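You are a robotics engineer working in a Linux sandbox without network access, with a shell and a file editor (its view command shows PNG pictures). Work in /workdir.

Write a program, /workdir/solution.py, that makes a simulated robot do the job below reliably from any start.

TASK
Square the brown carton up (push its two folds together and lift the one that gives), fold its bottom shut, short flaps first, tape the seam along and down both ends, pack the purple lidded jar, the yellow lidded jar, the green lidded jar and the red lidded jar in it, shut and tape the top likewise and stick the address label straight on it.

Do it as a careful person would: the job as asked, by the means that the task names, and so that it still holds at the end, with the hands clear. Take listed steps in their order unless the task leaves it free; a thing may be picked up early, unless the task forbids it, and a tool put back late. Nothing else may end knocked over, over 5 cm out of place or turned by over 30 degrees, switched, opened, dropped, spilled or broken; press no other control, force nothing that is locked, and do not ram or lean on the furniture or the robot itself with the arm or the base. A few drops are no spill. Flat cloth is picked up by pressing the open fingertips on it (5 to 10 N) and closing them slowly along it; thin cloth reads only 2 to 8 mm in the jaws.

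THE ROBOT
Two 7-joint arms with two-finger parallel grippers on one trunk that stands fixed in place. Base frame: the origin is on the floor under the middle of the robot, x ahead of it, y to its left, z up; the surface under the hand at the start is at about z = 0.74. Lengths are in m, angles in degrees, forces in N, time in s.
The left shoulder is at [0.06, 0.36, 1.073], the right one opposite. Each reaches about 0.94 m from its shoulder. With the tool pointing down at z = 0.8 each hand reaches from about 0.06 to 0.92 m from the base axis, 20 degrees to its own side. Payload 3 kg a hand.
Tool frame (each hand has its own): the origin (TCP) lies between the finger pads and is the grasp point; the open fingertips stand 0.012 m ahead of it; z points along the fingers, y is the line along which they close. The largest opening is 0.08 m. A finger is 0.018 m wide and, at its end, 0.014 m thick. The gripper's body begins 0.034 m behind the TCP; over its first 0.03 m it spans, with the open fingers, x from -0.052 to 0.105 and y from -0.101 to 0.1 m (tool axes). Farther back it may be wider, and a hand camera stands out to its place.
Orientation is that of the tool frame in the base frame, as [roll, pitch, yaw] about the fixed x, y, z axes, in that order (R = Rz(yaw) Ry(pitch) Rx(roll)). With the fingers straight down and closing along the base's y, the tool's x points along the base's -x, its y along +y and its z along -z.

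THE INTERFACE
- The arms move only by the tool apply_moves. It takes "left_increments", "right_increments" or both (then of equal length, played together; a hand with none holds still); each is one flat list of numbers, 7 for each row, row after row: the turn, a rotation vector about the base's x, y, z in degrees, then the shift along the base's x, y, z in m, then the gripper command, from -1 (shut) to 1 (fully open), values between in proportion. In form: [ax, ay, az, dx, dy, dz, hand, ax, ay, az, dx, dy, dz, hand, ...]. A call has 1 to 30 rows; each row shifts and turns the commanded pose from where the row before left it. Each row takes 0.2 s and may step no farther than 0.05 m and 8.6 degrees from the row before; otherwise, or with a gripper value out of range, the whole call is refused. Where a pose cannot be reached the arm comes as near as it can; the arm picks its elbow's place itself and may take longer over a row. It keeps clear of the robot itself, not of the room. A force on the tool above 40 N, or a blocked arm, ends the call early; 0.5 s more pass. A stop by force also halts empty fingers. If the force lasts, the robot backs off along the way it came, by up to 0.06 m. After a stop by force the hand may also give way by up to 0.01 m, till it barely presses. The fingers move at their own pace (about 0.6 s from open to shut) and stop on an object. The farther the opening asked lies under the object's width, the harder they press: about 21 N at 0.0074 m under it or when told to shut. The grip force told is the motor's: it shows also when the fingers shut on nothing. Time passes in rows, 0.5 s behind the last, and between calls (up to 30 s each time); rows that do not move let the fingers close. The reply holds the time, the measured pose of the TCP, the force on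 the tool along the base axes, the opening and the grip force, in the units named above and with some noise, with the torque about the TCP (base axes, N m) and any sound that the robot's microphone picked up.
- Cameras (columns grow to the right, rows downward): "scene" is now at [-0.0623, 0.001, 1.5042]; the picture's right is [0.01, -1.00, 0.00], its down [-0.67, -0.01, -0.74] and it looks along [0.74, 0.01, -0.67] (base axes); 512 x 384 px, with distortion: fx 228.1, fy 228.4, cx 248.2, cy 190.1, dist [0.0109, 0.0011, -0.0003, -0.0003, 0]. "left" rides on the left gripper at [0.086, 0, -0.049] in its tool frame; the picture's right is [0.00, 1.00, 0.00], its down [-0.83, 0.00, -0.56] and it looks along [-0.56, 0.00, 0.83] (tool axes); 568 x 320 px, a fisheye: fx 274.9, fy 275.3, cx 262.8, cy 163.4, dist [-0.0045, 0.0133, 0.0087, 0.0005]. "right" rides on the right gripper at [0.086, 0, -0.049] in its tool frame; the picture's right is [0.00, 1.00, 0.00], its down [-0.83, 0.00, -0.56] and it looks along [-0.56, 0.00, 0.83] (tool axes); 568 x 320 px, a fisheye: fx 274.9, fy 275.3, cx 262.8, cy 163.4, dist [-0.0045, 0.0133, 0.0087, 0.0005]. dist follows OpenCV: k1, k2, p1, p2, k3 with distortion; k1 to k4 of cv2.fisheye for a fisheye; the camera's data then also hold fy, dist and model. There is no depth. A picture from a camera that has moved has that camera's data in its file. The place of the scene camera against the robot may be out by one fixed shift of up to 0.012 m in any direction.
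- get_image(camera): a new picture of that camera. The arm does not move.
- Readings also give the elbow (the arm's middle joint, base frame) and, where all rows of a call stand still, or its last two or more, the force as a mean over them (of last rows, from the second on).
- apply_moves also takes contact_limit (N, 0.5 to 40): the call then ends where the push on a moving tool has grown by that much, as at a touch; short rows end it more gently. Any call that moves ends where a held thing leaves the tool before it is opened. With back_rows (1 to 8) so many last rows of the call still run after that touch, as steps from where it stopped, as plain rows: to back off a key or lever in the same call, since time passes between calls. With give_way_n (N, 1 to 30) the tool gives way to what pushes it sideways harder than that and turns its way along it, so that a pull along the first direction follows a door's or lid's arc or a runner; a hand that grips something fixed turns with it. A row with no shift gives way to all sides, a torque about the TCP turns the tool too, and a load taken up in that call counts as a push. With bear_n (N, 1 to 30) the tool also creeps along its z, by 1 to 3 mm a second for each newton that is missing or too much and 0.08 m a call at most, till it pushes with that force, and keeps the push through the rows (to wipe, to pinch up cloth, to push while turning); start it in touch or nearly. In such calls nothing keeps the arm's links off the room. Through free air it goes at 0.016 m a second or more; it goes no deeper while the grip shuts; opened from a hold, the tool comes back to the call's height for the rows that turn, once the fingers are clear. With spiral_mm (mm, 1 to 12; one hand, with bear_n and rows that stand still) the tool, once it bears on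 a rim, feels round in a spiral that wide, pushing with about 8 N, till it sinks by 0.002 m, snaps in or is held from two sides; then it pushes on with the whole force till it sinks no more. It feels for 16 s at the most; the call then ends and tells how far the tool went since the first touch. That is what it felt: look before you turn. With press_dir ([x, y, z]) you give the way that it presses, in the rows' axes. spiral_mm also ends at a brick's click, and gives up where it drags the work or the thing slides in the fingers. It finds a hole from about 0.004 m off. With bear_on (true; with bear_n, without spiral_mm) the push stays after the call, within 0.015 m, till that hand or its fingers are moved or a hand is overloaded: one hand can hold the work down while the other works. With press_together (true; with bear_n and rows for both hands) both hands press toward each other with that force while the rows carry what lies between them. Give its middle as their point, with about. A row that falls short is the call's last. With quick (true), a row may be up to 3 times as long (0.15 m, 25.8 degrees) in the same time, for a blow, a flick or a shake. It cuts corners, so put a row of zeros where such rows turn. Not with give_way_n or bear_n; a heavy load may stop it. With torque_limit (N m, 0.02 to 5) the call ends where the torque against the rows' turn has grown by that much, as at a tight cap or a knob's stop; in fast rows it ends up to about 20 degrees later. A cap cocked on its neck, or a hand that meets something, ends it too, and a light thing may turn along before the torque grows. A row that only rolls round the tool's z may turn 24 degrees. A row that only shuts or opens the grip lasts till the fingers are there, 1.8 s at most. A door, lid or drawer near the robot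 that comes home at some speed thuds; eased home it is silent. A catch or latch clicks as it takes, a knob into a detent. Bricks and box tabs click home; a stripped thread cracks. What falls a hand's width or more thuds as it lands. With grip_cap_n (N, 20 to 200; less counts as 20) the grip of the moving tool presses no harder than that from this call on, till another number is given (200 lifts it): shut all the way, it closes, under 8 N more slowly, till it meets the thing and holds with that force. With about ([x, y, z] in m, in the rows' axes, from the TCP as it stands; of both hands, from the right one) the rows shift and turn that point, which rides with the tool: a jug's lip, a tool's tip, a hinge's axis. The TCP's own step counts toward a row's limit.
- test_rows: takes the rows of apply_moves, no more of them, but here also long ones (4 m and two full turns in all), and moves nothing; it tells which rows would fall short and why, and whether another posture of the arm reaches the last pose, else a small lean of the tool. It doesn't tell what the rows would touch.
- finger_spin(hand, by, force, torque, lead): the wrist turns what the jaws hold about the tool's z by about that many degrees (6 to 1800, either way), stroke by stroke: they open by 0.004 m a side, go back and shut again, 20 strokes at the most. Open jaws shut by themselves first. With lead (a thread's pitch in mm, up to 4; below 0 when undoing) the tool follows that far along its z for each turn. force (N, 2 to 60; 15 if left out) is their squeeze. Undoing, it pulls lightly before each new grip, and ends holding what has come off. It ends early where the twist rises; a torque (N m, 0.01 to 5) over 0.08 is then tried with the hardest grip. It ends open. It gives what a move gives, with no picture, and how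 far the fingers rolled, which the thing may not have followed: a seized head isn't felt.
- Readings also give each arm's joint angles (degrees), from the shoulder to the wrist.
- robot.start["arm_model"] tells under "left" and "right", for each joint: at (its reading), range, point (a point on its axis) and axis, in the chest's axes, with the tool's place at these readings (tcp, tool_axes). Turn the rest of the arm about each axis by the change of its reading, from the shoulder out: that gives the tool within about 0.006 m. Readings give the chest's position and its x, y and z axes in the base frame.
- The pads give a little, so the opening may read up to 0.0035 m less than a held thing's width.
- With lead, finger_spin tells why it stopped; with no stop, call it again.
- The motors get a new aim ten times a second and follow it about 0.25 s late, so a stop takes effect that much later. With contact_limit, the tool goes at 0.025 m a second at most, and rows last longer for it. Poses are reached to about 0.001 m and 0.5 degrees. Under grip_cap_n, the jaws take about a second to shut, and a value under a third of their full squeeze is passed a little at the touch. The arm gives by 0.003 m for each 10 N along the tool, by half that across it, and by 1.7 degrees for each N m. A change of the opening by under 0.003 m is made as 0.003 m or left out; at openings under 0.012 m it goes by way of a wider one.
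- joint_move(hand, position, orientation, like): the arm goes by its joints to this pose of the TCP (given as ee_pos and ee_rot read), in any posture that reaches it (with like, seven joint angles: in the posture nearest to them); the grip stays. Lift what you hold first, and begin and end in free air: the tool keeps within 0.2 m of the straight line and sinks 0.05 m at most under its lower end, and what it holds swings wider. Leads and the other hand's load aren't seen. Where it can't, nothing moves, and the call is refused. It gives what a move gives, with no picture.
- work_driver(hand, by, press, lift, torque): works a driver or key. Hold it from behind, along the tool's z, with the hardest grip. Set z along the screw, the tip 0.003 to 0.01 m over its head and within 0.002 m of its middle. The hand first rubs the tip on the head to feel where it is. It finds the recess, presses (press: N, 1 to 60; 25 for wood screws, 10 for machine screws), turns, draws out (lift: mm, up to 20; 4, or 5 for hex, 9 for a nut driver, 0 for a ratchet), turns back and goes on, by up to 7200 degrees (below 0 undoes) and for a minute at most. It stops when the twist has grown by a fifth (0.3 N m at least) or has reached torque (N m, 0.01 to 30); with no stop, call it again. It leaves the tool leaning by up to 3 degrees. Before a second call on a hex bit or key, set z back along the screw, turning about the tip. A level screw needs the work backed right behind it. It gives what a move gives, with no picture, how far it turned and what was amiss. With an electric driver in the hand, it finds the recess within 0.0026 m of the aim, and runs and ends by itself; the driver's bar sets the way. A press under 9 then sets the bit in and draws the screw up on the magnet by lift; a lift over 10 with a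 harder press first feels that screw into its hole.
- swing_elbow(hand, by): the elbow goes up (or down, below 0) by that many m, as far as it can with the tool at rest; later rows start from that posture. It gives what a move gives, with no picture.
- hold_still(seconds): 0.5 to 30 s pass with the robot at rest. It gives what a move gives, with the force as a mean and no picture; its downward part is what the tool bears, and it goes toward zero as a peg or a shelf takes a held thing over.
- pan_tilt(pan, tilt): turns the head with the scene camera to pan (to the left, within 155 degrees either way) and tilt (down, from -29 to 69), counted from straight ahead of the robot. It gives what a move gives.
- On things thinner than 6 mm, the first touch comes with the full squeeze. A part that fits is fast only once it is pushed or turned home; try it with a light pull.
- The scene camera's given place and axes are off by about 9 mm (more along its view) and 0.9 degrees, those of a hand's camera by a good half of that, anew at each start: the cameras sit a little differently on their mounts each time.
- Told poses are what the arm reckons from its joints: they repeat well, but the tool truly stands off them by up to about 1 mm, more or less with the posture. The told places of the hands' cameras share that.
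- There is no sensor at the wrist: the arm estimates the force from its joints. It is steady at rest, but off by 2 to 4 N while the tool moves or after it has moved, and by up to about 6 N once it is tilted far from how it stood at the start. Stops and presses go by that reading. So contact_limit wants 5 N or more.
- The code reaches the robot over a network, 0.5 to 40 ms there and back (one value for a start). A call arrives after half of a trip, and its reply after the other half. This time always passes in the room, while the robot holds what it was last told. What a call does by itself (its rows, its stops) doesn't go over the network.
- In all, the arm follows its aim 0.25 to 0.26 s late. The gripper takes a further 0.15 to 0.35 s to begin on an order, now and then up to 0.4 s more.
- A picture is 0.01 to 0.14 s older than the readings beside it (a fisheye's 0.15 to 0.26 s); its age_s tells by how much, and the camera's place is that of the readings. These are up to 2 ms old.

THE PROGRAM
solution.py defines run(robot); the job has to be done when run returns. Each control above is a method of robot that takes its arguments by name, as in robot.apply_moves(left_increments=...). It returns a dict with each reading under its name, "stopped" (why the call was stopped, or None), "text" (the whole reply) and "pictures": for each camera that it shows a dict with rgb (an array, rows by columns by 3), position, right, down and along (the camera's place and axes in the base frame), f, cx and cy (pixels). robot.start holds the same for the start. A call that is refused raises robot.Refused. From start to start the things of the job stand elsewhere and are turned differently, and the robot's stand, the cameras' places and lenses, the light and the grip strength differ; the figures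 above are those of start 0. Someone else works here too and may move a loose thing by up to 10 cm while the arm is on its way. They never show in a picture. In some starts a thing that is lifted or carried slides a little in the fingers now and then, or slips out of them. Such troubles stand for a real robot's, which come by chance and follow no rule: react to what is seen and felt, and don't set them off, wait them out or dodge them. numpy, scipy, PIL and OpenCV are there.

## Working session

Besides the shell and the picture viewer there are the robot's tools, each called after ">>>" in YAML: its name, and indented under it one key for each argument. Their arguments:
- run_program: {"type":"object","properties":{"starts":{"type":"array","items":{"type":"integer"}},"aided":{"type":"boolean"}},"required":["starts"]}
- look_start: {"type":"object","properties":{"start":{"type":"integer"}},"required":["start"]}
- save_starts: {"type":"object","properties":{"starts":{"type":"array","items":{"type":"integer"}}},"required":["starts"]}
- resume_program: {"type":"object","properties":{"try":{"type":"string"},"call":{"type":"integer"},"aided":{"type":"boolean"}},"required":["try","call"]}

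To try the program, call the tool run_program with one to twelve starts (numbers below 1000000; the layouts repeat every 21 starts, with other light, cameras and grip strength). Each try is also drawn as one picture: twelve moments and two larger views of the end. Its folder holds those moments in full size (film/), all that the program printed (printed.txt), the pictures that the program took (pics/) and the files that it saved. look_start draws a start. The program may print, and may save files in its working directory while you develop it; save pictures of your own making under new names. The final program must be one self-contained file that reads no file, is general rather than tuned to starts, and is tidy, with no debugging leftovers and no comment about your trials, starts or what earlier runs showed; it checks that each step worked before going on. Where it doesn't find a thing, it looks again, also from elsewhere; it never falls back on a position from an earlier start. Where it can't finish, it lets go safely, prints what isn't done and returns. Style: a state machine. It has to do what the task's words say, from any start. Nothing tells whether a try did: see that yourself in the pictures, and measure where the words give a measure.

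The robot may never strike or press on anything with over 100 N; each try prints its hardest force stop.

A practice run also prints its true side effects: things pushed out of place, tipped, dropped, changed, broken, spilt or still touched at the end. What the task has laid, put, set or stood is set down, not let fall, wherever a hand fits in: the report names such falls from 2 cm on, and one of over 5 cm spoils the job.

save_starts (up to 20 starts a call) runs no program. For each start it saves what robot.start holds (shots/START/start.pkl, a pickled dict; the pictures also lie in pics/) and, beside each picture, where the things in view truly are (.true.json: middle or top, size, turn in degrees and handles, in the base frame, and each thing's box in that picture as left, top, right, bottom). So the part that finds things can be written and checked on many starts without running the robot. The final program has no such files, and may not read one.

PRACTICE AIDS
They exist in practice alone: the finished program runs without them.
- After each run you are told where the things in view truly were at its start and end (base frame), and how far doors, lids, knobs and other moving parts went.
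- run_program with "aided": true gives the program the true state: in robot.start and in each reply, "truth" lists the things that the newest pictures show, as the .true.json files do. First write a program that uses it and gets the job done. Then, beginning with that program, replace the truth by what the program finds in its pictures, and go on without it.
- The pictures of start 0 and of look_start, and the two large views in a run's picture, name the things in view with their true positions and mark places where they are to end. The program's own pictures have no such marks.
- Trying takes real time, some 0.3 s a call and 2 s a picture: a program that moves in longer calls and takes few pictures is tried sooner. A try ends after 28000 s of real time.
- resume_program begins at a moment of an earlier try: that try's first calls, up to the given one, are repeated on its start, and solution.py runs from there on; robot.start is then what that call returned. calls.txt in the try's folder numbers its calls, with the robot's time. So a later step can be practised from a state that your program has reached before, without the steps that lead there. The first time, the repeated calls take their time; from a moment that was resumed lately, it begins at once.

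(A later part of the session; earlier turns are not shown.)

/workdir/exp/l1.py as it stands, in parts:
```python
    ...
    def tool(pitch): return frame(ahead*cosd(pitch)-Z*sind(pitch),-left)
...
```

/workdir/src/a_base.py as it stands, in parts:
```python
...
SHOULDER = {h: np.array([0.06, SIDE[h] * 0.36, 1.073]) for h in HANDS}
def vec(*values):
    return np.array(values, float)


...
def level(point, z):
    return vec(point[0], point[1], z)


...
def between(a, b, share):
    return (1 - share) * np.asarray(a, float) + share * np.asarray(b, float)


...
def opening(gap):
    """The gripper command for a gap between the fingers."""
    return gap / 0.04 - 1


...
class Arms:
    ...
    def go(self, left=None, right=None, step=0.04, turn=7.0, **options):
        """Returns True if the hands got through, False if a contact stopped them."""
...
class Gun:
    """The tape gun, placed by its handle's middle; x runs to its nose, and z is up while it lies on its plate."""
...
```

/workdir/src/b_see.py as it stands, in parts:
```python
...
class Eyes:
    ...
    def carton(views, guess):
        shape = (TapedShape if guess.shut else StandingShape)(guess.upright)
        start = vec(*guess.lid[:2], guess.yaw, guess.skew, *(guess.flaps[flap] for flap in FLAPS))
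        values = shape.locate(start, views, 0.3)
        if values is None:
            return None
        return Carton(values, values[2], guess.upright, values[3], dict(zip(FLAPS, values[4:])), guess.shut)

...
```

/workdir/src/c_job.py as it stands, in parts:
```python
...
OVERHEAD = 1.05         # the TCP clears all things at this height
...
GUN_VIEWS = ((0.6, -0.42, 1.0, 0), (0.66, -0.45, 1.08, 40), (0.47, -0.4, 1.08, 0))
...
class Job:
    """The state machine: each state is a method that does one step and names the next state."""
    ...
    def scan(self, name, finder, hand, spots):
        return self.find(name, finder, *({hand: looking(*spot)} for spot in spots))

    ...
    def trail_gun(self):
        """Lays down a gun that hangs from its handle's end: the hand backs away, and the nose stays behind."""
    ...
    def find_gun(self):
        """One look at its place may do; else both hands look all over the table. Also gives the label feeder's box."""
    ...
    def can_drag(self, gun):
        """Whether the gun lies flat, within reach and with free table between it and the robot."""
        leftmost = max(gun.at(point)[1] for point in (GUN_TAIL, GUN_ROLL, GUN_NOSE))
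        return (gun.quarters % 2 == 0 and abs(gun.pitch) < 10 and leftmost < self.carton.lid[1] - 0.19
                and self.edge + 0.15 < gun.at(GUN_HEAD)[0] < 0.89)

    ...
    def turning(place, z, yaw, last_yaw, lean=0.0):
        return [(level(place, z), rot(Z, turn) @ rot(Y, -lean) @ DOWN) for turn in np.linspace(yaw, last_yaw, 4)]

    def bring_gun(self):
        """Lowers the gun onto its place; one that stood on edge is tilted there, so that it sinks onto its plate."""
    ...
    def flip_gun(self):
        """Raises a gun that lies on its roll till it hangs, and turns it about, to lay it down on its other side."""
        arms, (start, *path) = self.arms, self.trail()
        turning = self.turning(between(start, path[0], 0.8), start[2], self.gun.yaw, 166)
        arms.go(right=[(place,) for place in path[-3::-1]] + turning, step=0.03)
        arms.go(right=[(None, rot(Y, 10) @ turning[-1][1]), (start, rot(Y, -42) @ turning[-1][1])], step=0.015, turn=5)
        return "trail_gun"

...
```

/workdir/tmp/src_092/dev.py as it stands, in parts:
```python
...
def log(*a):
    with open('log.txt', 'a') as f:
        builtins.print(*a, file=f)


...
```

```bash
cd /workdir; cat src/a_base.py
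```

```text
"""Erects a flat carton, tapes its bottom, packs four jars, tapes its top and labels it."""
import collections
import contextlib
import functools
import itertools
import math

import cv2
import numpy as np
from scipy.optimize import least_squares
from scipy.spatial.transform import Rotation

# ---------------------------------------------------------------- geometry

X, Y, Z = np.eye(3)
HANDS = ("left", "right")
SIDE = {"left": 1, "right": -1}
OPEN, SHUT = 1.0, -1.0

TABLE = 0.74            # height of the table top
TIP = 0.012             # the fingertips stand this far ahead of the TCP
FINGER_HALF = 0.009     # half the width of a finger
FINGER_THICK = 0.014
WRIST = 0.207           # from the TCP back to the wrist,
WRIST_OFFSET = 0.088    # which lies this far beside the tool's axis
ARM_REACH = 0.712       # from the shoulder to the wrist
UPRIGHT_REACH = 0.788   # from the shoulder to the TCP, with the fingers straight down
WRIST_TURNS = (-110, 200)       # how far the right hand can turn about the vertical against its arm
SHOULDER = {h: np.array([0.06, SIDE[h] * 0.36, 1.073]) for h in HANDS}


def vec(*values):
    return np.array(values, float)


def unit(v):
    return np.asarray(v, float) / np.linalg.norm(v)


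def sind(angle):
    return math.sin(math.radians(angle))


def cosd(angle):
    return math.cos(math.radians(angle))


def rot(axis, angle):
    return Rotation.from_rotvec(unit(axis) * math.radians(angle)).as_matrix()


def heading(angle):
    return vec(cosd(angle), sind(angle), 0)


def level(point, z):
    return vec(point[0], point[1], z)


def frame(z, x):
    """Tool orientation with the fingers along z and the camera toward x."""
    z = unit(z)
    x = unit(x - z * np.dot(x, z))
    return np.column_stack([x, np.cross(z, x), z])


def leaning(outward, lean):
    """Fingers down, with the hand leaning to the side that its camera is on."""
    return frame(-Z * cosd(lean) - outward * sind(lean), outward)


def reaching(hand, point):
    """Fingers down, and tipped forward where the point is too far for an upright hand."""
    away = level(point - SHOULDER[hand], 0)
    tip = math.degrees(math.asin(np.clip((np.linalg.norm(away) - UPRIGHT_REACH) / WRIST, 0, 0.6)))
    return leaning(-unit(away), tip)


def between(a, b, share):
    return (1 - share) * np.asarray(a, float) + share * np.asarray(b, float)


def of(hand, value):
    """A hand's value out of a pair for left and right, or the one value that both share."""
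    return value if np.isscalar(value) else value[HANDS.index(hand)]


def opening(gap):
    """The gripper command for a gap between the fingers."""
    return gap / 0.04 - 1


def lattice(corner, far_corner, pitch):
    """Points all through a box."""
    return vec(*itertools.product(*(np.linspace(a, b, 2 + int((b - a) / pitch)) for a, b in zip(corner, far_corner))))


def intrusion(points, middle, turn, half):
    """How deep the points reach into a box."""
    return max(0.0, (half - np.abs((points - middle) @ turn)).min(axis=1).max())


DOWN = frame(-Z, -X)
# The gripper's body and its camera in the tool's axes, with the room that they pass through on their way in.
HAND_ROOM = np.concatenate([lattice((-0.032, -0.1, -0.2), (0.032, 0.1, -0.034), 0.035),
                            lattice((-0.052, -0.035, -0.2), (0.105, 0.035, -0.034), 0.035)])


class Setback(Exception):
    """A step did not have its effect."""


class FellShort(Setback):
    """A pose was out of the arm's reach."""


# ---------------------------------------------------------------- arms


class Arms:
    """Moves the hands through waypoints (position, orientation, grip); None keeps a value."""

    def __init__(self, robot):
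        self.robot = robot
        self.reading = dict(robot.start)
        self.aim = {h: self.pose(h) for h in HANDS}
        self.grip = {h: float(np.clip(opening(self.gap(h)), SHUT, OPEN)) for h in HANDS}
        self.sounds = []

    def pose(self, hand):
        turn = Rotation.from_euler("xyz", self.reading[hand + "_ee_rot"], degrees=True)
        return vec(*self.reading[hand + "_ee_pos"]), turn.as_matrix()

    def force(self, hand):
        return vec(*self.reading[hand + "_wrist_force"])

    def gap(self, hand):
        return self.reading[hand + "_finger_gap"]

    def holds(self, hand, width):
        return self.grip[hand] == SHUT and -min(0.005, width / 2) < self.gap(hand) - width < 0.012

    def call(self, control, **arguments):
        try:
            reply = getattr(self.robot, control)(**arguments)
        except self.robot.Refused as refusal:
            raise Setback(str(refusal)) from refusal
        self.reading.update(reply)
        self.sounds += [line for line in reply["text"].splitlines() if line.startswith("heard")]
        return reply

    def heard(self, sound):
        return any(sound in line for line in self.sounds)

    def wait(self, seconds):
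        self.call("hold_still", seconds=seconds)

    def go(self, left=None, right=None, step=0.04, turn=7.0, **options):
        """Returns True if the hands got through, False if a contact stopped them."""
        paths = {h: [w] if isinstance(w, tuple) else w for h, w in zip(HANDS, (left, right)) if w}
        rows, ends = self._rows(paths, step, turn)
        count = len(next(iter(rows.values())))
        for first in range(0, count, 30):
            part = {h + "_increments": np.ravel(rows[h][first:first + 30]).tolist() for h in rows}
            reply = self.call("apply_moves", **part, **options)
            short = [h for h in rows for line in reply["text"].splitlines()
                     if line.startswith(h) and "reach" in line]
            for h in rows:
                self.grip[h] = rows[h][min(first + 30, count) - 1][6]
            if reply["stopped"] or short:
                for h in rows:
                    self.aim[h] = self.pose(h)
                if reply["stopped"] and "contact_limit" in options and "left the tool" not in reply["stopped"]:
                    return False
                if reply["stopped"]:
                    raise Setback(reply["stopped"])
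                raise FellShort(f"the {short[0]} hand fell short of its aim")
        for h in rows:
            self.aim[h] = ends[h][:2]
        return True

    def _rows(self, paths, step, turn):
        rows = {h: [] for h in paths}
        now = {h: (*self.aim[h], self.grip[h]) for h in paths}
        for i in range(max(map(len, paths.values()))):
            legs, count = {}, 1
            for h, path in paths.items():
                given = (path[i] if i < len(path) else ()) + (None,) * 3
                goal = tuple(old if new is None else new for old, new in zip(now[h], given))
                shift = goal[0] - now[h][0]
                spin = Rotation.from_matrix(goal[1] @ now[h][1].T).as_rotvec(degrees=True)
                count = max(count, math.ceil(np.linalg.norm(shift) / step - 1e-6),
                            math.ceil(np.linalg.norm(spin) / turn - 1e-6))
                legs[h], now[h] = (spin, shift), goal
            for h, (spin, shift) in legs.items():
                rows[h] += [[*(spin / count), *(shift / count), float(now[h][2])]] * count
        return rows, now

    def move(self, hand, path, **options):
        return self.go(**{hand: path}, **options)

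    def both(self, path_of, **options):
        return self.go(**{h: path_of(h) for h in HANDS}, **options)

    def shifted(self, hand, by):
        return (self.aim[hand][0] + by,)

    def bear_down(self, hand, path, force, **options):
        """Follows the path at whatever height keeps up the push."""
        self.move(hand, path, bear_n=force, press_dir=[0, 0, -1], **options)
        position, tool = self.aim[hand]
        self.aim[hand] = (level(position, self.pose(hand)[0][2]), tool)

    def realign(self, hand):
        """A free hand rests on its aim; where the reckoned aim has drifted off, the reading replaces it."""
        position, tool = self.pose(hand)[0], self.aim[hand][1]
        if np.linalg.norm(position - self.aim[hand][0]) > 0.002:
            self.aim[hand] = (position, tool)

    def set_grip(self, hand, grip):
        self.move(hand, [(None, None, grip)] * 4)

    def swing(self, hand, position, orientation, like):
        """Goes by the joints, into the posture nearest to `like`."""
        angles = Rotation.from_matrix(orientation).as_euler("xyz", degrees=True)
        reply = self.call("joint_move", hand=hand, position=position.tolist(),
                          orientation=angles.tolist(), like=list(like))
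        self.aim[hand] = self.pose(hand) if reply["stopped"] else (position, orientation)
        if reply["stopped"]:
            raise Setback(reply["stopped"])


# ---------------------------------------------------------------- the things

CARD = 0.0036           # thickness of the board
HALF_LENGTH = 0.0968    # from the carton's middle to a short flap's hinge
HALF_WIDTH = 0.0718     # from the carton's middle to a long flap's hinge
WALL = 0.101
FLAP = 0.07
FLAPS = ("left", "right", "near", "far")
SPLAYED, FOLDED = -40, 25     # flaps that rest beyond these angles count as bent out or in
LONG_FLAP = {"left": "left", "right": "right"}      # the flaps that each hand works
SHORT_FLAP = {"left": "near", "right": "far"}


class Flat:
    """The carton on its side; the middle of its lowest long wall is at `middle`."""

    def __init__(self, middle, yaw, angle=2.0):
        self.middle, self.yaw, self.angle = level(middle, 0), yaw, angle
        self.turn = rot(Z, yaw)

    def at(self, x, y, z):
        """x runs along the tube from the bottom flaps to the top flaps, y toward the left fold."""
        return self.middle + self.turn @ vec(x, y, z)


class Carton:
    """The standing carton: u runs along its seam, away from the robot, and v to the left of it."""

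    def __init__(self, middle, yaw, upright, skew=0.0, flaps=None, shut=False):
        self.yaw, self.upright, self.skew, self.shut = yaw, upright, skew, shut
        self.lid = level(middle, TABLE + WALL + CARD + (0 if upright else 0.0687))
        self.u, self.v = heading(yaw), heading(yaw + 90)
        self.flaps = flaps or dict.fromkeys(FLAPS, 0.0)

    def at(self, u, v, z):
        """A point measured from the middle of the shut upper face."""
        return self.lid + u * self.u + v * self.v + z * Z

    def locate(self, point):
        return (point - self.lid) @ self.u, (point - self.lid) @ self.v

    def contains(self, point):
        return all(np.abs(self.locate(point)) < (HALF_LENGTH, HALF_WIDTH))

    def room(self):
        """The box that holds the carton while its flaps are folded in."""
        size = vec(HALF_LENGTH + 0.009, HALF_WIDTH + 0.009, self.lid[2] + 0.035 - TABLE)
        return level(self.lid, TABLE), rot(Z, self.yaw), size

    def hinge(self, flap):
        """The middle of an upper flap's hinge, and the way outward from its wall."""
        outward = {"left": self.v, "right": -self.v, "far": self.u, "near": -self.u}[flap]
        if flap in ("left", "right"):
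            return self.lid + HALF_WIDTH * outward - CARD / 2 * Z, outward
        return self.lid + HALF_LENGTH * outward - 1.5 * CARD * Z, outward

    def on_flap(self, flap, angle, radius, face, lean, clear=0.0):
        """Fingertip on the outer (+1) or inner (-1) face of a flap; angles count inward from upright."""
        hinge, outward = self.hinge(flap)
        along = cosd(angle) * Z - sind(angle) * outward
        normal = cosd(angle) * outward + sind(angle) * Z
        tool = leaning(outward, lean)
        return hinge + radius * along + face * (0.011 + clear) * normal - 0.003 * tool[:, 2], tool

    def at_rim(self, flap, angle, lap, lean):
        """The finger's side against the free edge of a splayed flap, its tip `lap` below that edge."""
        hinge, outward = self.hinge(flap)
        tool = leaning(outward, lean)
        rim = hinge + FLAP * (cosd(angle) * Z - sind(angle) * outward)
        return rim + (FINGER_HALF + 0.0015) * tool[:, 0] + (lap - TIP) * tool[:, 2], tool


class Gun:
    """The tape gun, placed by its handle's middle; x runs to its nose, and z is up while it lies on its plate."""

    def __init__(self, handle, yaw, pitch=0.0, roll=0.0):
        self.handle, self.pitch, self.roll = handle, pitch, roll
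        self.yaw = (yaw + 145) % 360 - 145      # counted the way round that the wrist can follow
        self.turn = rot(Z, yaw) @ rot(Y, pitch) @ rot(X, roll)
        self.quarters = (round(roll / 90) + 1) % 4 - 1      # 0: on its plate, 2: on its roll, else on edge

    def at(self, point):
        return self.handle + self.turn @ point

    def near(self, other, distance, angle):
        return (np.linalg.norm(self.at(GUN_HOLD) - other.at(GUN_HOLD)) < distance
                and abs(self.yaw - other.yaw) < angle)

    def grasps(self, parts):
        """The right hand's ways to take the gun by these parts; the closing jaws turn it square to themselves."""
        head = self.at(vec(0.117, 0.028, -0.002)), self.turn, vec(0.063, 0.055, 0.028)
        for part, reverse, skew, tilt, lean in itertools.product(parts, (0, 180), range(-40, 41, 10),
                                                                 range(-30, 31, 10), range(-64, 65, 8)):
            point, cost = GUN_PARTS[part]
            width, depth = (ROLL_WIDTH, 0.036) if part == "roll" else (HANDLE[1 + self.quarters % 2], 0.0)
            span = (width / cosd(tilt) + 2 * FINGER_HALF * sind(abs(skew))) / cosd(skew) + 0.03 * sind(abs(tilt))
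            tool = rot(Z, self.yaw + skew) @ rot(X, (self.roll + 45) % 90 - 45 + tilt) @ rot(Y, lean) @ DOWN
            hold, tool = self.at(point) - depth * tool[:, 2], tool @ rot(Z, reverse)
            arm = hold - WRIST * tool[:, 2] - SHOULDER["right"]
            reach = math.hypot(np.linalg.norm(arm @ tool[:, :2]) - WRIST_OFFSET, arm @ tool[:, 2])
            bearing = math.degrees(math.atan2(arm[1], arm[0]))
            twist = (self.yaw + skew + reverse - bearing - WRIST_TURNS[0]) % 360 + WRIST_TURNS[0]
            if span < 0.063 and reach < ARM_REACH and twist < WRIST_TURNS[1]:
                gap = min(0.08, span + 0.024)
                fingers = lattice(-np.ones(3), np.ones(3), 3) * (FINGER_HALF, gap / 2 + FINGER_THICK, TIP)
                room = np.concatenate([HAND_ROOM, fingers]) @ tool.T + hold
                cost += abs(skew) / 20 + abs(tilt) / 15 + abs(lean - max(0, self.pitch) + 16) / 40 + reverse / 360
                cost += BLOCKED * max(0.0, TABLE + 0.003 - room[:, 2].min(), 0 if depth else intrusion(room, *head))
                yield Grasp(part, width, gap, hold, tool, bearing + twist, reverse, room, cost)


Grasp = collections.namedtuple("Grasp", "part width gap hold tool yaw reverse room cost")
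BLOCKED = 400           # the cost of a grasp for each metre by which something is in its way

GUN_HOLD = vec(0.043, 0, -0.003)       # points of the tape gun
GUN_TAIL = vec(-0.043, 0, 0)
GUN_ROLL = vec(0.1265, 0.028, 0)
GUN_HEAD = vec(0.12, 0.01, 0)
GUN_ROLLER = vec(0.232, -0.033, 0)
GUN_NOSE = vec(0.2445, -0.033, -0.029)
GUN_PLATE = vec(*[(x, y, -0.028) for x, y in ((0.054, 0.039), (0.159, 0.039), (0.239, -0.032), (0.234, -0.041),
                                              (0.157, -0.027), (0.054, -0.017), (0.054, 0.039))])
# Where a fallen gun may be taken, and at what cost: the farther from its middle, the more it sags.
GUN_PARTS = {"neck": (0.035 * X, 0.0), "waist": (0.012 * X, 0.2), "hip": (-0.015 * X, 0.6), "tail": (GUN_TAIL, 1.0),
             "roll": (GUN_ROLL, 1.0)}
ROLL_RADIUS, ROLL_WIDTH, ROLLER_RADIUS = 0.054, 0.052, 0.0125
HANDLE = vec(0.12, 0.022, 0.034)
GUN_WEIGHT = 3.7
LID_RADIUS, JAR_HEIGHT = 0.025, 0.064
BOARD_TOP, FEEDER_TOP = TABLE + 0.01, TABLE + 0.075
JARS = ("purple", "yellow", "green", "red")
LABEL_LENGTH, LABEL_WIDTH = 0.114, 0.076
```

```bash
cd /workdir; sed -n 1,215p src/c_job.py
```

```text
# ---------------------------------------------------------------- the job

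# Where the carton stands, bottom up and upright, so that the tape gun gets past the label feeder and to both ends
# of the seam: its middle's distance from the table's front edge, its y and the seam's heading.
WORK_SPOT = {False: (0.103, -0.024, -6.0), True: (0.09, -0.033, -4.0)}
BERTHS = ((0.1, 0.06, -4.0), (0.093, -0.22, -4.0))      # where it is slid to make room for taking up a fallen gun
OVERHEAD = 1.05         # the TCP clears all things at this height
SQUARE = 72.0           # walls that rest at this angle are pushed square by their flaps

GUN_DROOP = 16.0        # the gun sags in the fingers by this angle when it is lifted
GUN_TOOL = rot(Y, -GUN_DROOP) @ DOWN    # the tool's orientation in the gun's axes
ROLLER_PUSH = 7.5       # the tape sticks under this force
AT_WALL = HALF_LENGTH + CARD / 2 + ROLLER_RADIUS    # where the roller touches an end wall
# How far ahead of its resting place and how high the handle's end goes while the gun's nose trails on the table.
TRAIL = ((0.2, 0.335), (0.08, 0.305), (-0.01, 0.277), (-0.09, 0.22), (-0.12, 0.16), (-0.09, 0.09), (0, 0.03))

JAR_PINCH = 0.013       # the fingers take this much of a lid, so that the hand stays above the carton's rim
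LID_HOLD = 0.024        # a fallen jar is held this far from its middle,
LID_LEAN = 15.0         # with the hand leaning toward its lid
JAR_PLACES = dict(zip(JARS, ((-0.04, -0.031), (-0.04, 0.031), (0.033, -0.031), (0.033, 0.031))))
RIGHT_ASIDE = (vec(0.55, -0.33, 1.0), DOWN)

LABEL_PINCH = 0.014
LABEL_PLACE = (-0.004, -0.028)

# Where the hands look from, as x, y, z and a turn about the vertical, and the middle and reach of their searches.
SURVEY = ((0.52, 0.3, 1.03, 0), (0.62, 0.24, 0.93, 70), (0.56, 0.33, 0.88, 0), (0.62, 0.42, 0.93, -70),
          (0.6, 0.2, 1.03, -20))
GUN_VIEWS = ((0.6, -0.42, 1.0, 0), (0.66, -0.45, 1.08, 40), (0.47, -0.4, 1.08, 0))
STRAY_VIEWS = {"left": ((0.62, 0.06, 1.12, 0), (0.77, 0.12, 1.08, -70), (0.7, 0.25, 1.1, -90), (0.5, 0.32, 1.08, -30)),
               "right": (*GUN_VIEWS[1:], (0.72, -0.26, 1.1, 0), (0.8, -0.3, 1.1, 90))}
JAR_VIEWS = ((0.68, 0.24, 0.98, 0), (0.6, 0.4, 1.0, 0), (0.7, 0.3, 1.06, -50), (0.66, 0.1, 1.06, 0))
LABEL_VIEWS = ((0.66, -0.29, 0.98, 0), (0.66, -0.36, 1.06, 0), (0.7, -0.2, 1.06, 0))
JAR_AREA = (vec(0.76, 0.29, 0), 0.28)
FEEDER_ROOM = vec(0.079, 0.066, FEEDER_TOP + 0.003 - TABLE)      # half of the box around the feeder and its label
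LABEL_AREA = (vec(0.82, -0.29, FEEDER_TOP), 0.15)

# Joint angles that tell joint_move which of the arm's postures to take.
PLAIN_POSTURE = {"left": (-20, 15, 0, 110, 0, 55, -20), "right": (10, 15, 0, 110, 0, 55, 10)}
CLASP_POSTURE = {"left": (10, 52, 12, 86, 61, 62, -130), "right": (-11, 33, 21, 121, 90, 43, -148)}
PINCH_POSTURE = (65, 54, -7, 116, -118, 80, 84)
JAR_POSTURE = (-4, 40, 1, 119, 96, 71, 21)
LABEL_POSTURE = (-50, 57, 58, 108, -135, 25, 10)

PATIENCE = {"take_stock": 36, "recover": 12, "seize_gun": 18, "slide_carton": 9}     # visits to a state per stage of the job

Load = collections.namedtuple("Load", "name hand width origin")


def looking(x, y, z, turn):
    return vec(x, y, z), rot(Z, turn) @ DOWN


class Job:
    """The state machine: each state is a method that does one step and names the next state."""

    def __init__(self, robot):
        self.arms = Arms(robot)
        self.eyes = Eyes(self.arms)
        self.state, self.visits = "survey", collections.Counter()
        self.edge = self.flat = self.carton = None
        self.gun = self.gun_home = self.gun_grasp = self.berth = self.load = self.jar_foot = None
        self.jut = self.hanging = 0.0
        self.gun_astray = self.taped = self.labelled = False
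        self.packed, self.misses = [], collections.Counter()

    def work(self):
        while self.state != "done":
            try:
                self.state = self.step()
            except Setback as trouble:
                print(f"Setback in {self.state}: {trouble}")
                self.state = "done" if self.state == "give_up" else "recover"

    def step(self):
        stage = (self.state, self.carton is not None and self.carton.upright, len(self.packed))
        self.visits[stage] += 1
        if self.visits[stage] > PATIENCE.get(self.state, 6):
            return "give_up"
        return getattr(self, self.state)()

    def recover(self):
        """Goes on with what a hand still holds, or else clears the hands and looks at how things stand."""
        arms, load = self.arms, self.load
        arms.wait(1)
        if load is None or not arms.holds(load.hand, load.width):
            self.load = None
            self.withdraw()
            return "take_stock" if self.carton else "size_up" if self.edge else "survey"
        with contextlib.suppress(Setback):
            arms.move(load.hand, arms.shifted(load.hand, 0.12 * Z), step=0.015)
        if load.name.split()[0] in JARS:
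            arms.go(left=(vec(0.6, 0.25, 0.98),), step=0.025)
            self.hover("right")
            arms.go(right=RIGHT_ASIDE)
            return "put_jar"
        return {"carton": "stand_carton", "fallen jar": "stand_jar", "tape gun": "return_gun",
                "stray gun": "bring_gun"}[load.name]

    def withdraw(self):
        arms = self.arms
        arms.both(lambda h: [(None, None, min(OPEN, opening(arms.gap(h) + 0.012)))] * 4)
        for hand in HANDS:
            position, tool = arms.aim[hand]
            clear = position - 0.04 * tool[:, 2]
            if position[2] < OVERHEAD - 0.03:
                with contextlib.suppress(Setback):      # a stretched arm rises as far as it can
                    arms.move(hand, [(clear,), (level(clear, OVERHEAD),)], step=0.02)
        for hand in HANDS:
            arms.swing(hand, vec(0.52, SIDE[hand] * 0.3, OVERHEAD), DOWN, PLAIN_POSTURE[hand])

    def give_up(self):
        upright = self.carton is not None and self.carton.upright
        steps = {"squaring the carton up": self.carton is not None,
                 "shutting and taping the bottom": upright or self.taped,
                 **{f"packing the {colour} jar": colour in self.packed for colour in JARS},
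                 "shutting and taping the top": upright and self.taped,
                 "putting the tape gun back": not self.gun_astray,
                 "sticking the label on straight": self.labelled}
        print("Not done: " + "; ".join(step for step, done in steps.items() if not done))
        if self.load:
            hand, (position, tool) = self.load.hand, self.load.origin
            self.arms.move(hand, [(position + 0.15 * Z, tool), (position + 0.02 * Z,)], step=0.02)
            self.set_down(position)
        self.withdraw()
        return "done"

    # ---- holding

    def grasp(self, name, hand, width):
        """Shuts the hand on a thing and lifts it a little, to see that it holds."""
        arms = self.arms
        arms.set_grip(hand, SHUT)
        if not arms.holds(hand, width):
            raise Setback(f"the fingers have not taken the {name}")
        self.load = Load(name, hand, width, arms.aim[hand])
        arms.move(hand, arms.shifted(hand, 0.03 * Z), step=0.01)

    def set_down(self, place):
        """Lowers the load till it is there or stands on something, and lets it go."""
        _, hand, width, _ = self.load
        self.arms.move(hand, (place,), step=0.004, contact_limit=12)
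        self.load = None
        self.arms.set_grip(hand, opening(min(0.06, width + 0.026)))

    # ---- looking

    def survey(self):
        """Shows each hand's camera its side of the table from several sides, to learn how it truly sits."""
        arms, views = self.arms, {h: [] for h in HANDS}
        for x, y, z, turn in SURVEY:
            arms.both(lambda h: (vec(x, SIDE[h] * y - 0.03, z), rot(Z, SIDE[h] * turn) @ DOWN, OPEN))
            for view, hand in zip(self.eyes.shoot(*HANDS), HANDS):
                views[hand].append(view)
        if not all(self.eyes.calibrate(hand, views[hand]) for hand in HANDS):
            raise Setback("the pictures of the table do not agree")
        self.edge = self.eyes.table_edge(views["left"] + views["right"])
        self.flat = Flat(vec(self.edge + 0.17, 0.01, 0), 0.0)
        return "size_up"

    def find(self, name, finder, *viewpoints):
        """Looks from one viewpoint after the other, each the poses of one or both hands, till the thing is seen."""
        arms = self.arms
        for poses in viewpoints:
            with contextlib.suppress(FellShort):    # a look from nearby does as well
                arms.go(**{h: [(level(arms.aim[h][0], max(position[2], arms.aim[h][0][2])),), (position, tool, OPEN)]
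                           for h, (position, tool) in poses.items()})
            found = finder(self.eyes.shoot(*poses))
            for hand in poses:
                arms.realign(hand)
            if found is not None:
                return found
        raise Setback(f"the {name} is not to be seen")

    def scan(self, name, finder, hand, spots):
        return self.find(name, finder, *({hand: looking(*spot)} for spot in spots))

    def size_up(self):
        """Looks at the lying carton and names the step that is due."""
        guess = self.flat
        self.flat = flat = self.find(
            "flat carton", lambda views: self.eyes.flat(views, guess),
            *({h: (guess.at(-0.04, SIDE[h] * 0.13 - 0.06, z), leaning(heading(SIDE[h] * turn), 0)) for h in HANDS}
              for z, turn in ((0.97, 110), (1.08, 130))))
        off = np.abs(flat.middle - self.at_edge().middle)
        if flat.angle < 14:
            return "square_up" if off.max() < 0.013 and abs(flat.yaw) < 5 else "draw_near"
        return "pinch_flap" if off[0] < 0.025 and off[1] < 0.06 and abs(flat.yaw) < 12 else "draw_near"

    def hover(self, *hands):
        """Raises the hands beside the standing carton, their cameras toward it, and finds it."""
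        for _ in range(3):
            guess = self.carton
            self.carton = self.find(
                "carton", lambda views: self.eyes.carton(views, guess),
                *({h: (guess.at(-0.03, SIDE[h] * aside, z), leaning(SIDE[h] * guess.v, lean)) for h in hands}
                  for aside, z, lean in ((0.09, 0.14, 5), (0.14, 0.22, 0))))
            if np.linalg.norm(self.carton.lid - guess.lid) < 0.03:
                break
        return self.carton

    def take_stock(self):
        """Looks at the standing carton and names the step that is due."""
        carton = self.hover(*HANDS)
        long, short = ([carton.flaps[flap] for flap in pair.values()] for pair in (LONG_FLAP, SHORT_FLAP))
        if self.gun_astray:
            return "seize_gun"
        self.berth = spot = self.on_work_spot(carton.upright)
        if min(long) > FOLDED and (np.abs(carton.lid - spot.lid).max() > 0.025 or abs(carton.yaw - spot.yaw) > 9):
            return "slide_carton"
        if self.taped:
            return "fetch_label" if carton.upright else "turn_over"
        if carton.shut:
```

```bash
cd /workdir; cat > exp/d12.py <<'EOF'
# lays the gun near the feeder and makes the job drag it from there
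DR = dict(cases=None, force=False)
def grab(self, parts):
    arms = self.arms
    real = Job.at_home; Job.at_home = lambda s, g: False
    try:
        self.gun, boxes = self.find_gun()
    finally:
        Job.at_home = real
    cost, grasp, berth = self.plan_grasp(parts, boxes)
    self.gun_grasp = grasp
    before = grasp.hold - 0.06 * grasp.tool[:, 2]
    above = level(between(before, SHOULDER["right"], 0.08), OVERHEAD)
    arms.go(right=self.turning(above, OVERHEAD, 90, grasp.yaw))
    arms.go(right=(None, grasp.tool, opening(grasp.gap)))
    arms.go(right=[(level(before, max(before[2], 0.95)),), (before,), (grasp.hold,)], contact_limit=10)
    self.grasp("stray gun", "right", grasp.width)

_plan = Job.plan_grasp
def plan_grasp(self, parts, boxes):
    cost, grasp, berth = _plan(self, parts, boxes)
    if DR['force']:
        DR['force'] = False
        log('   FORCED true cost', round(cost, 1), 'can_drag', self.can_drag(self.gun))
        cost = max(cost, 7)
    return cost, grasp, berth
Job.plan_grasp = plan_grasp

ALL = [(True, 0.765, -0.34, -85), (False, 0.76, -0.35, -85), (True, 0.74, -0.42, -40), (False, 0.72, -0.44, -10),
       (True, 0.76, -0.56, 95), (False, 0.75, -0.54, 90)]
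_step = Job.step
def step(self):
    if self.state == 'hold_shut':
        if self.gun_home is None:
            self.gun_home = self.scan("tape gun", self.eyes.gun, "right", GUN_VIEWS)
            k = int(self.carton.lid[0] * 1e5) % 3
            DR['cases'] = ALL[2 * k:2 * k + 2]
        if not DR['cases']:
            log('   DRILL END all recovered'); raise Halt
        upside, x, y, yaw = DR['cases'].pop(0)
        log('   CASE', upside, x, y, yaw)
        home, self.gun_astray = self.gun_home, True
        self.visits.clear()
        if upside:
            grab(self, ['tail']); self.flip_gun(); self.trail_gun()
        grab(self, ['neck'])
        self.gun_home = Gun(vec(x, y, home.handle[2]), yaw)
        try:
            self.bring_gun()
        finally:
            self.gun_home = home
        DR['force'] = True
        return 'seize_gun'
    if self.arms.reading['time'] > 1800:
        log('   DRILL END time'); raise Halt
    return _step(self)
Job.step = step
EOF
python3 tools/build.py strict=0 keep=0 x=exp/d12.py
```

```text
(no output)
```

>>> run_program:
  starts: [2,9,13,16]
  aided: true

```text
start 2: the program ran to its end; ended at 955 s after 441 calls; force stops 0; side effects: none; picture: runs/095_start2/film.png
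truly, at the start (base frame, m): brown carton middle [0.735, 0.008, 0.742], turned -83.0 degrees; purple lidded jar middle [0.752, 0.287, 0.782], turned -87.0 degrees; brown carton inside top [0.691, 0.003, 0.813], turned -83.0 degrees; yellow lidded jar middle [0.769, 0.199, 0.782], turned -69.0 degrees; green lidded jar middle [0.836, 0.303, 0.782], turned -74.0 degrees; red lidded jar middle [0.854, 0.215, 0.782], turned -91.0 degrees; address label middle [0.851, -0.284, 0.815], turned -87.0 degrees; brown carton back bottom flap middle [0.665, -0.141, 0.751], turned to 0.0 degrees (shut 90.0, open 0.0); brown carton back wall middle [0.751, -0.131, 0.751], turned to 178.0 degrees (shut 90.0, open 0.0); parcel board middle [0.803, 0.251, 0.745], turned -79.0 degrees; brown carton front bottom flap middle [0.649, -0.002, 0.742], turned to 0.0 degrees (shut 90.0, open 0.0); red tape gun middle [0.737, -0.429, 0.769], turned 11.0 degrees; brown carton left bottom flap middle [0.65, 0.024, 0.748], turned to 0.0 degrees (shut 90.0, open 0.0); brown carton back top flap middle [0.837, -0.121, 0.751], turned to 0.0 degrees (shut 90.0, open 0.0); label feeder middle [0.877, -0.283, 0.777], turned -87.0 degrees; brown carton left wall middle [0.732, 0.033, 0.748], turned to 2.0 degrees (shut 90.0, open 0.0)
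truly, at the end (base frame, m): brown carton middle [0.649, -0.106, 0.861], turned -4.0 degrees; purple lidded jar middle [0.752, 0.287, 0.782], turned -87.0 degrees; brown carton inside top [0.654, -0.034, 0.906], turned -4.0 degrees; yellow lidded jar middle [0.769, 0.199, 0.782], turned -69.0 degrees; green lidded jar middle [0.836, 0.303, 0.782], turned -74.0 degrees; red lidded jar middle [0.854, 0.215, 0.782], turned -91.0 degrees; address label middle [0.851, -0.284, 0.815], turned -87.0 degrees; brown carton front bottom flap middle [0.651, -0.078, 0.934], turned to 52.4 degrees (shut 90.0, open 0.0); brown carton back bottom flap middle [0.663, 0.009, 0.934], turned to 52.4 degrees (shut 90.0, open 0.0); brown carton left bottom flap middle [0.596, -0.031, 0.909], turned to 88.5 degrees (shut 90.0, open 0.0); brown carton right bottom flap middle [0.718, -0.038, 0.909], turned to 88.5 degrees (shut 90.0, open 0.0); brown carton back wall middle [0.665, 0.037, 0.861], turned to 92.3 degrees (shut 90.0, open 0.0); brown carton left wall middle [0.561, -0.027, 0.861], turned to 87.7 degrees (shut 90.0, open 0.0); brown carton right wall middle [0.754, -0.041, 0.861], turned to 87.7 degrees (shut 90.0, open 0.0); brown carton front top flap middle [0.649, -0.105, 0.775], turned to 1.2 degrees (shut 90.0, open 0.0); brown carton back top flap middle [0.665, 0.037, 0.775], turned to 0.3 degrees (shut 90.0, open 0.0)
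truly, parts that move: brown carton back bottom flap turns from 90 (shut) to 0 (open) degrees: 0 at the start, -88.5 to 90.5 on the way, 52.4 at the end; brown carton back wall turns from 90 (shut) to 0 (open) degrees: 178 at the start, 46.8 to 178 on the way, 92.3 at the end; brown carton front bottom flap turns from 90 (shut) to 0 (open) degrees: 0 at the start, -88.1 to 90.3 on the way, 52.4 at the end; brown carton left bottom flap turns from 90 (shut) to 0 (open) degrees: 0 at the start, 0 to 105.1 on the way, 88.5 at the end; brown carton back top flap turns from 90 (shut) to 0 (open) degrees: 0 at the start, -1.9 to 1.3 on the way, 0.3 at the end; brown carton left wall turns from 90 (shut) to 0 (open) degrees: 2 at the start, 2 to 89.2 on the way, 87.7 at the end; brown carton right bottom flap turns from 90 (shut) to 0 (open) degrees: -0 at the start, -0 to 99.6 on the way, 88.5 at the end; brown carton left top flap turns from 90 (shut) to 0 (open) degrees: 0 at the start, 0 to 0 on the way, 0 at the end

start 9: the program ran to its end; ended at 1182 s after 555 calls; force stops 0; side effects: none; picture: runs/095_start9/film.png
truly, at the start (base frame, m): brown carton middle [0.727, 0.029, 0.742], turned -88.0 degrees; purple lidded jar middle [0.76, 0.312, 0.782], turned -96.0 degrees; brown carton inside top [0.683, 0.028, 0.813], turned -88.0 degrees; yellow lidded jar middle [0.763, 0.222, 0.782], turned -78.0 degrees; green lidded jar middle [0.846, 0.315, 0.782], turned -83.0 degrees; red lidded jar middle [0.849, 0.225, 0.782], turned -100.0 degrees; address label middle [0.818, -0.289, 0.815], turned -99.0 degrees; brown carton back bottom flap middle [0.646, -0.114, 0.751], turned to 0.0 degrees (shut 90.0, open 0.0); brown carton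 back wall middle [0.732, -0.111, 0.751], turned to 178.0 degrees (shut 90.0, open 0.0); brown carton front bottom flap middle [0.641, 0.026, 0.742], turned to 0.0 degrees (shut 90.0, open 0.0); brown carton left bottom flap middle [0.644, 0.051, 0.748], turned to 0.0 degrees (shut 90.0, open 0.0); brown carton left wall middle [0.726, 0.054, 0.748], turned to 2.0 degrees (shut 90.0, open 0.0); brown carton back top flap middle [0.819, -0.108, 0.751], turned to 0.0 degrees (shut 90.0, open 0.0); parcel board middle [0.804, 0.269, 0.745], turned -88.0 degrees; label feeder middle [0.844, -0.293, 0.777], turned -99.0 degrees
truly, at the end (base frame, m): brown carton middle [0.645, -0.108, 0.861], turned -5.0 degrees; purple lidded jar middle [0.76, 0.312, 0.782], turned -96.0 degrees; brown carton inside top [0.651, -0.036, 0.906], turned -5.0 degrees; yellow lidded jar middle [0.763, 0.222, 0.782], turned -78.0 degrees; green lidded jar middle [0.846, 0.315, 0.782], turned -83.0 degrees; red lidded jar middle [0.849, 0.225, 0.782], turned -100.0 degrees; address label middle [0.818, -0.289, 0.815], turned -99.0 degrees; brown carton front bottom flap middle [0.647, -0.079, 0.934], turned to 52.5 degrees (shut 90.0, open 0.0); brown carton back bottom flap middle [0.66, 0.007, 0.934], turned to 52.5 degrees (shut 90.0, open 0.0); brown carton left bottom flap middle [0.592, -0.032, 0.909], turned to 88.6 degrees (shut 90.0, open 0.0); brown carton right bottom flap middle [0.715, -0.04, 0.909], turned to 88.6 degrees (shut 90.0, open 0.0); brown carton back wall middle [0.663, 0.035, 0.861], turned to 92.5 degrees (shut 90.0, open 0.0); brown carton left wall middle [0.557, -0.028, 0.861], turned to 87.5 degrees (shut 90.0, open 0.0); brown carton right wall middle [0.75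, -0.045, 0.861], turned to 87.5 degrees (shut 90.0, open 0.0); brown carton front top flap middle [0.645, -0.107, 0.775], turned to 1.4 degrees (shut 90.0, open 0.0); brown carton back top flap middle [0.663, 0.035, 0.775], turned to 0.4 degrees (shut 90.0, open 0.0)
truly, parts that move: brown carton back bottom flap turns from 90 (shut) to 0 (open) degrees: 0 at the start, -88.4 to 90.4 on the way, 52.5 at the end; brown carton back wall turns from 90 (shut) to 0 (open) degrees: 178 at the start, 47.1 to 178 on the way, 92.5 at the end; brown carton front bottom flap turns from 90 (shut) to 0 (open) degrees: 0 at the start, -89.4 to 90.3 on the way, 52.5 at the end; brown carton left bottom flap turns from 90 (shut) to 0 (open) degrees: 0 at the start, 0 to 103.8 on the way, 88.6 at the end; brown carton left wall turns from 90 (shut) to 0 (open) degrees: 2 at the start, 2 to 89.1 on the way, 87.5 at the end; brown carton back top flap turns from 90 (shut) to 0 (open) degrees: 0 at the start, -1.1 to 1.4 on the way, 0.4 at the end; brown carton right bottom flap turns from 90 (shut) to 0 (open) degrees: -0 at the start, -0 to 101.3 on the way, 88.6 at the end; brown carton left top flap turns from 90 (shut) to 0 (open) degrees: 0 at the start, 0 to 0 on the way, 0 at the end
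Setback in bring_gun: stopped in row 15 (right hand): the held thing left the tool; the commanded pose is now the measured one
Setback in flip_gun: stopped in row 6 (right hand): the held thing left the tool; the commanded pose is now the measured one
Setback in seize_gun: the fingers have not taken the stray gun

start 13: the program ran to its end; ended at 1025 s after 478 calls; force stops 0; side effects: none; picture: runs/095_start13/film.png
truly, at the start (base frame, m): brown carton middle [0.724, 0.005, 0.742], turned -101.0 degrees; purple lidded jar middle [0.766, 0.316, 0.782], turned -115.0 degrees; brown carton inside top [0.68, 0.014, 0.813], turned -101.0 degrees; yellow lidded jar middle [0.739, 0.23, 0.782], turned -97.0 degrees; green lidded jar middle [0.848, 0.29, 0.782], turned -102.0 degrees; red lidded jar middle [0.821, 0.204, 0.782], turned -119.0 degrees; address label middle [0.834, -0.292, 0.815], turned -90.0 degrees; brown carton back bottom flap middle [0.613, -0.116, 0.751], turned to 0.0 degrees (shut 90.0, open 0.0); brown carton back wall middle [0.698, -0.132, 0.751], turned to 178.0 degrees (shut 90.0, open 0.0); brown carton front bottom flap middle [0.639, 0.022, 0.742], turned to 0.0 degrees (shut 90.0, open 0.0); brown carton left bottom flap middle [0.648, 0.045, 0.748], turned to 0.0 degrees (shut 90.0, open 0.0); brown carton left wall middle [0.729, 0.03, 0.748], turned to 2.0 degrees (shut 90.0, open 0.0); brown carton back top flap middle [0.782, -0.148, 0.751], turned to 0.0 degrees (shut 90.0, open 0.0); brown carton front top flap middle [0.809, -0.011, 0.742], turned to 0.0 degrees (shut 90.0, open 0.0); brown carton left top flap middle [0.81, 0.015, 0.748], turned to 0.0 degrees (shut 90.0, open 0.0)
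truly, at the end (base frame, m): brown carton middle [0.646, -0.102, 0.861], turned -5.0 degrees; purple lidded jar middle [0.766, 0.316, 0.782], turned -115.0 degrees; brown carton inside top [0.652, -0.031, 0.906], turned -5.0 degrees; yellow lidded jar middle [0.739, 0.23, 0.782], turned -97.0 degrees; green lidded jar middle [0.848, 0.29, 0.782], turned -102.0 degrees; red lidded jar middle [0.821, 0.204, 0.782], turned -119.0 degrees; address label middle [0.834, -0.291, 0.815], turned -90.0 degrees; brown carton front bottom flap middle [0.649, -0.074, 0.934], turned to 52.4 degrees (shut 90.0, open 0.0); brown carton back bottom flap middle [0.661, 0.012, 0.934], turned to 52.4 degrees (shut 90.0, open 0.0); brown carton left bottom flap middle [0.594, -0.027, 0.909], turned to 88.5 degrees (shut 90.0, open 0.0); brown carton right bottom flap middle [0.716, -0.034, 0.909], turned to 88.6 degrees (shut 90.0, open 0.0); brown carton back wall middle [0.663, 0.041, 0.861], turned to 92.3 degrees (shut 90.0, open 0.0); brown carton left wall middle [0.558, -0.023, 0.861], turned to 87.6 degrees (shut 90.0, open 0.0); brown carton right wall middle [0.751, -0.038, 0.861], turned to 87.6 degrees (shut 90.0, open 0.0); brown carton front top flap middle [0.646, -0.101, 0.775], turned to 1.2 degrees (shut 90.0, open 0.0); brown carton back top flap middle [0.663, 0.04, 0.775], turned to 0.5 degrees (shut 90.0, open 0.0)
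truly, parts that move: brown carton back bottom flap turns from 90 (shut) to 0 (open) degrees: 0 at the start, -88.6 to 90.5 on the way, 52.4 at the end; brown carton back wall turns from 90 (shut) to 0 (open) degrees: 178 at the start, 46.6 to 178 on the way, 92.3 at the end; brown carton front bottom flap turns from 90 (shut) to 0 (open) degrees: 0 at the start, -88.9 to 90.3 on the way, 52.4 at the end; brown carton left bottom flap turns from 90 (shut) to 0 (open) degrees: 0 at the start, 0 to 102.1 on the way, 88.5 at the end; brown carton left wall turns from 90 (shut) to 0 (open) degrees: 2 at the start, 2 to 89.7 on the way, 87.6 at the end; brown carton back top flap turns from 90 (shut) to 0 (open) degrees: 0 at the start, -0.9 to 0.8 on the way, 0.5 at the end; brown carton front top flap turns from 90 (shut) to 0 (open) degrees: 0 at the start, -2 to 5.5 on the way, 1.2 at the end; brown carton left top flap turns from 90 (shut) to 0 (open) degrees: 0 at the start, 0 to 0 on the way, 0 at the end
Setback in seize_gun: the fingers have not taken the stray gun

start 16: the program ran to its end; ended at 1050 s after 485 calls; force stops 0; side effects: none; picture: runs/095_start16/film.png
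truly, at the start (base frame, m): purple lidded jar middle [0.767, 0.31, 0.782], turned -100.0 degrees; brown carton inside top [0.674, 0.057, 0.813], turned -108.0 degrees; yellow lidded jar middle [0.764, 0.22, 0.782], turned -82.0 degrees; green lidded jar middle [0.853, 0.307, 0.782], turned -87.0 degrees; red lidded jar middle [0.85, 0.217, 0.782], turned -104.0 degrees; address label middle [0.832, -0.296, 0.815], turned -81.0 degrees; brown carton back bottom flap middle [0.591, -0.063, 0.751], turned to 0.0 degrees (shut 90.0, open 0.0); brown carton back wall middle [0.674, -0.09, 0.751], turned to 178.0 degrees (shut 90.0, open 0.0); brown carton back top flap middle [0.756, -0.116, 0.751], turned to 0.0 degrees (shut 90.0, open 0.0); brown carton front bottom flap middle [0.634, 0.07, 0.742], turned to 0.0 degrees (shut 90.0, open 0.0); brown carton left bottom flap middle [0.645, 0.093, 0.748], turned to 0.0 degrees (shut 90.0, open 0.0); brown carton left wall middle [0.724, 0.068, 0.748], turned to 2.0 degrees (shut 90.0, open 0.0); brown carton front top flap middle [0.798, 0.018, 0.742], turned to 0.0 degrees (shut 90.0, open 0.0); brown carton left top flap middle [0.802, 0.043, 0.748], turned to 0.0 degrees (shut 90.0, open 0.0); label feeder middle [0.858, -0.292, 0.777], turned -81.0 degrees; red tape gun middle [0.761, -0.471, 0.769], turned 7.0 degrees
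truly, at the end (base frame, m): brown carton middle [0.644, -0.105, 0.861], turned -4.0 degrees; purple lidded jar middle [0.767, 0.31, 0.782], turned -100.0 degrees; brown carton inside top [0.649, -0.033, 0.906], turned -4.0 degrees; yellow lidded jar middle [0.764, 0.22, 0.782], turned -82.0 degrees; green lidded jar middle [0.853, 0.307, 0.782], turned -87.0 degrees; red lidded jar middle [0.85, 0.217, 0.782], turned -104.0 degrees; address label middle [0.832, -0.296, 0.815], turned -81.0 degrees; brown carton front bottom flap middle [0.646, -0.077, 0.934], turned to 52.5 degrees (shut 90.0, open 0.0); brown carton back bottom flap middle [0.658, 0.01, 0.934], turned to 52.6 degrees (shut 90.0, open 0.0); brown carton left bottom flap middle [0.591, -0.03, 0.909], turned to 88.6 degrees (shut 90.0, open 0.0); brown carton right bottom flap middle [0.713, -0.037, 0.909], turned to 88.6 degrees (shut 90.0, open 0.0); brown carton back wall middle [0.66, 0.038, 0.861], turned to 92.4 degrees (shut 90.0, open 0.0); brown carton left wall middle [0.555, -0.026, 0.861], turned to 87.6 degrees (shut 90.0, open 0.0); brown carton right wall middle [0.749, -0.041, 0.861], turned to 87.6 degrees (shut 90.0, open 0.0); brown carton front top flap middle [0.644, -0.104, 0.775], turned to 1.1 degrees (shut 90.0, open 0.0); brown carton back top flap middle [0.66, 0.037, 0.775], turned to 0.9 degrees (shut 90.0, open 0.0)
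truly, parts that move: brown carton back bottom flap turns from 90 (shut) to 0 (open) degrees: 0 at the start, -88.7 to 90.3 on the way, 52.6 at the end; brown carton back wall turns from 90 (shut) to 0 (open) degrees: 178 at the start, 46.4 to 178 on the way, 92.4 at the end; brown carton back top flap turns from 90 (shut) to 0 (open) degrees: 0 at the start, -1 to 1.1 on the way, 0.9 at the end; brown carton front bottom flap turns from 90 (shut) to 0 (open) degrees: 0 at the start, -88.6 to 90.3 on the way, 52.5 at the end; brown carton left bottom flap turns from 90 (shut) to 0 (open) degrees: 0 at the start, 0 to 104 on the way, 88.6 at the end; brown carton left wall turns from 90 (shut) to 0 (open) degrees: 2 at the start, 2 to 133.6 on the way, 87.6 at the end; brown carton front top flap turns from 90 (shut) to 0 (open) degrees: 0 at the start, -2.2 to 4.6 on the way, 1.1 at the end; brown carton left top flap turns from 90 (shut) to 0 (open) degrees: 0 at the start, 0 to 0 on the way, 0 at the end
Setback in hold_shut: the fingers have not taken the stray gun
Setback in seize_gun: the fingers have not taken the stray gun
Setback in seize_gun: the fingers have not taken the stray gun
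```

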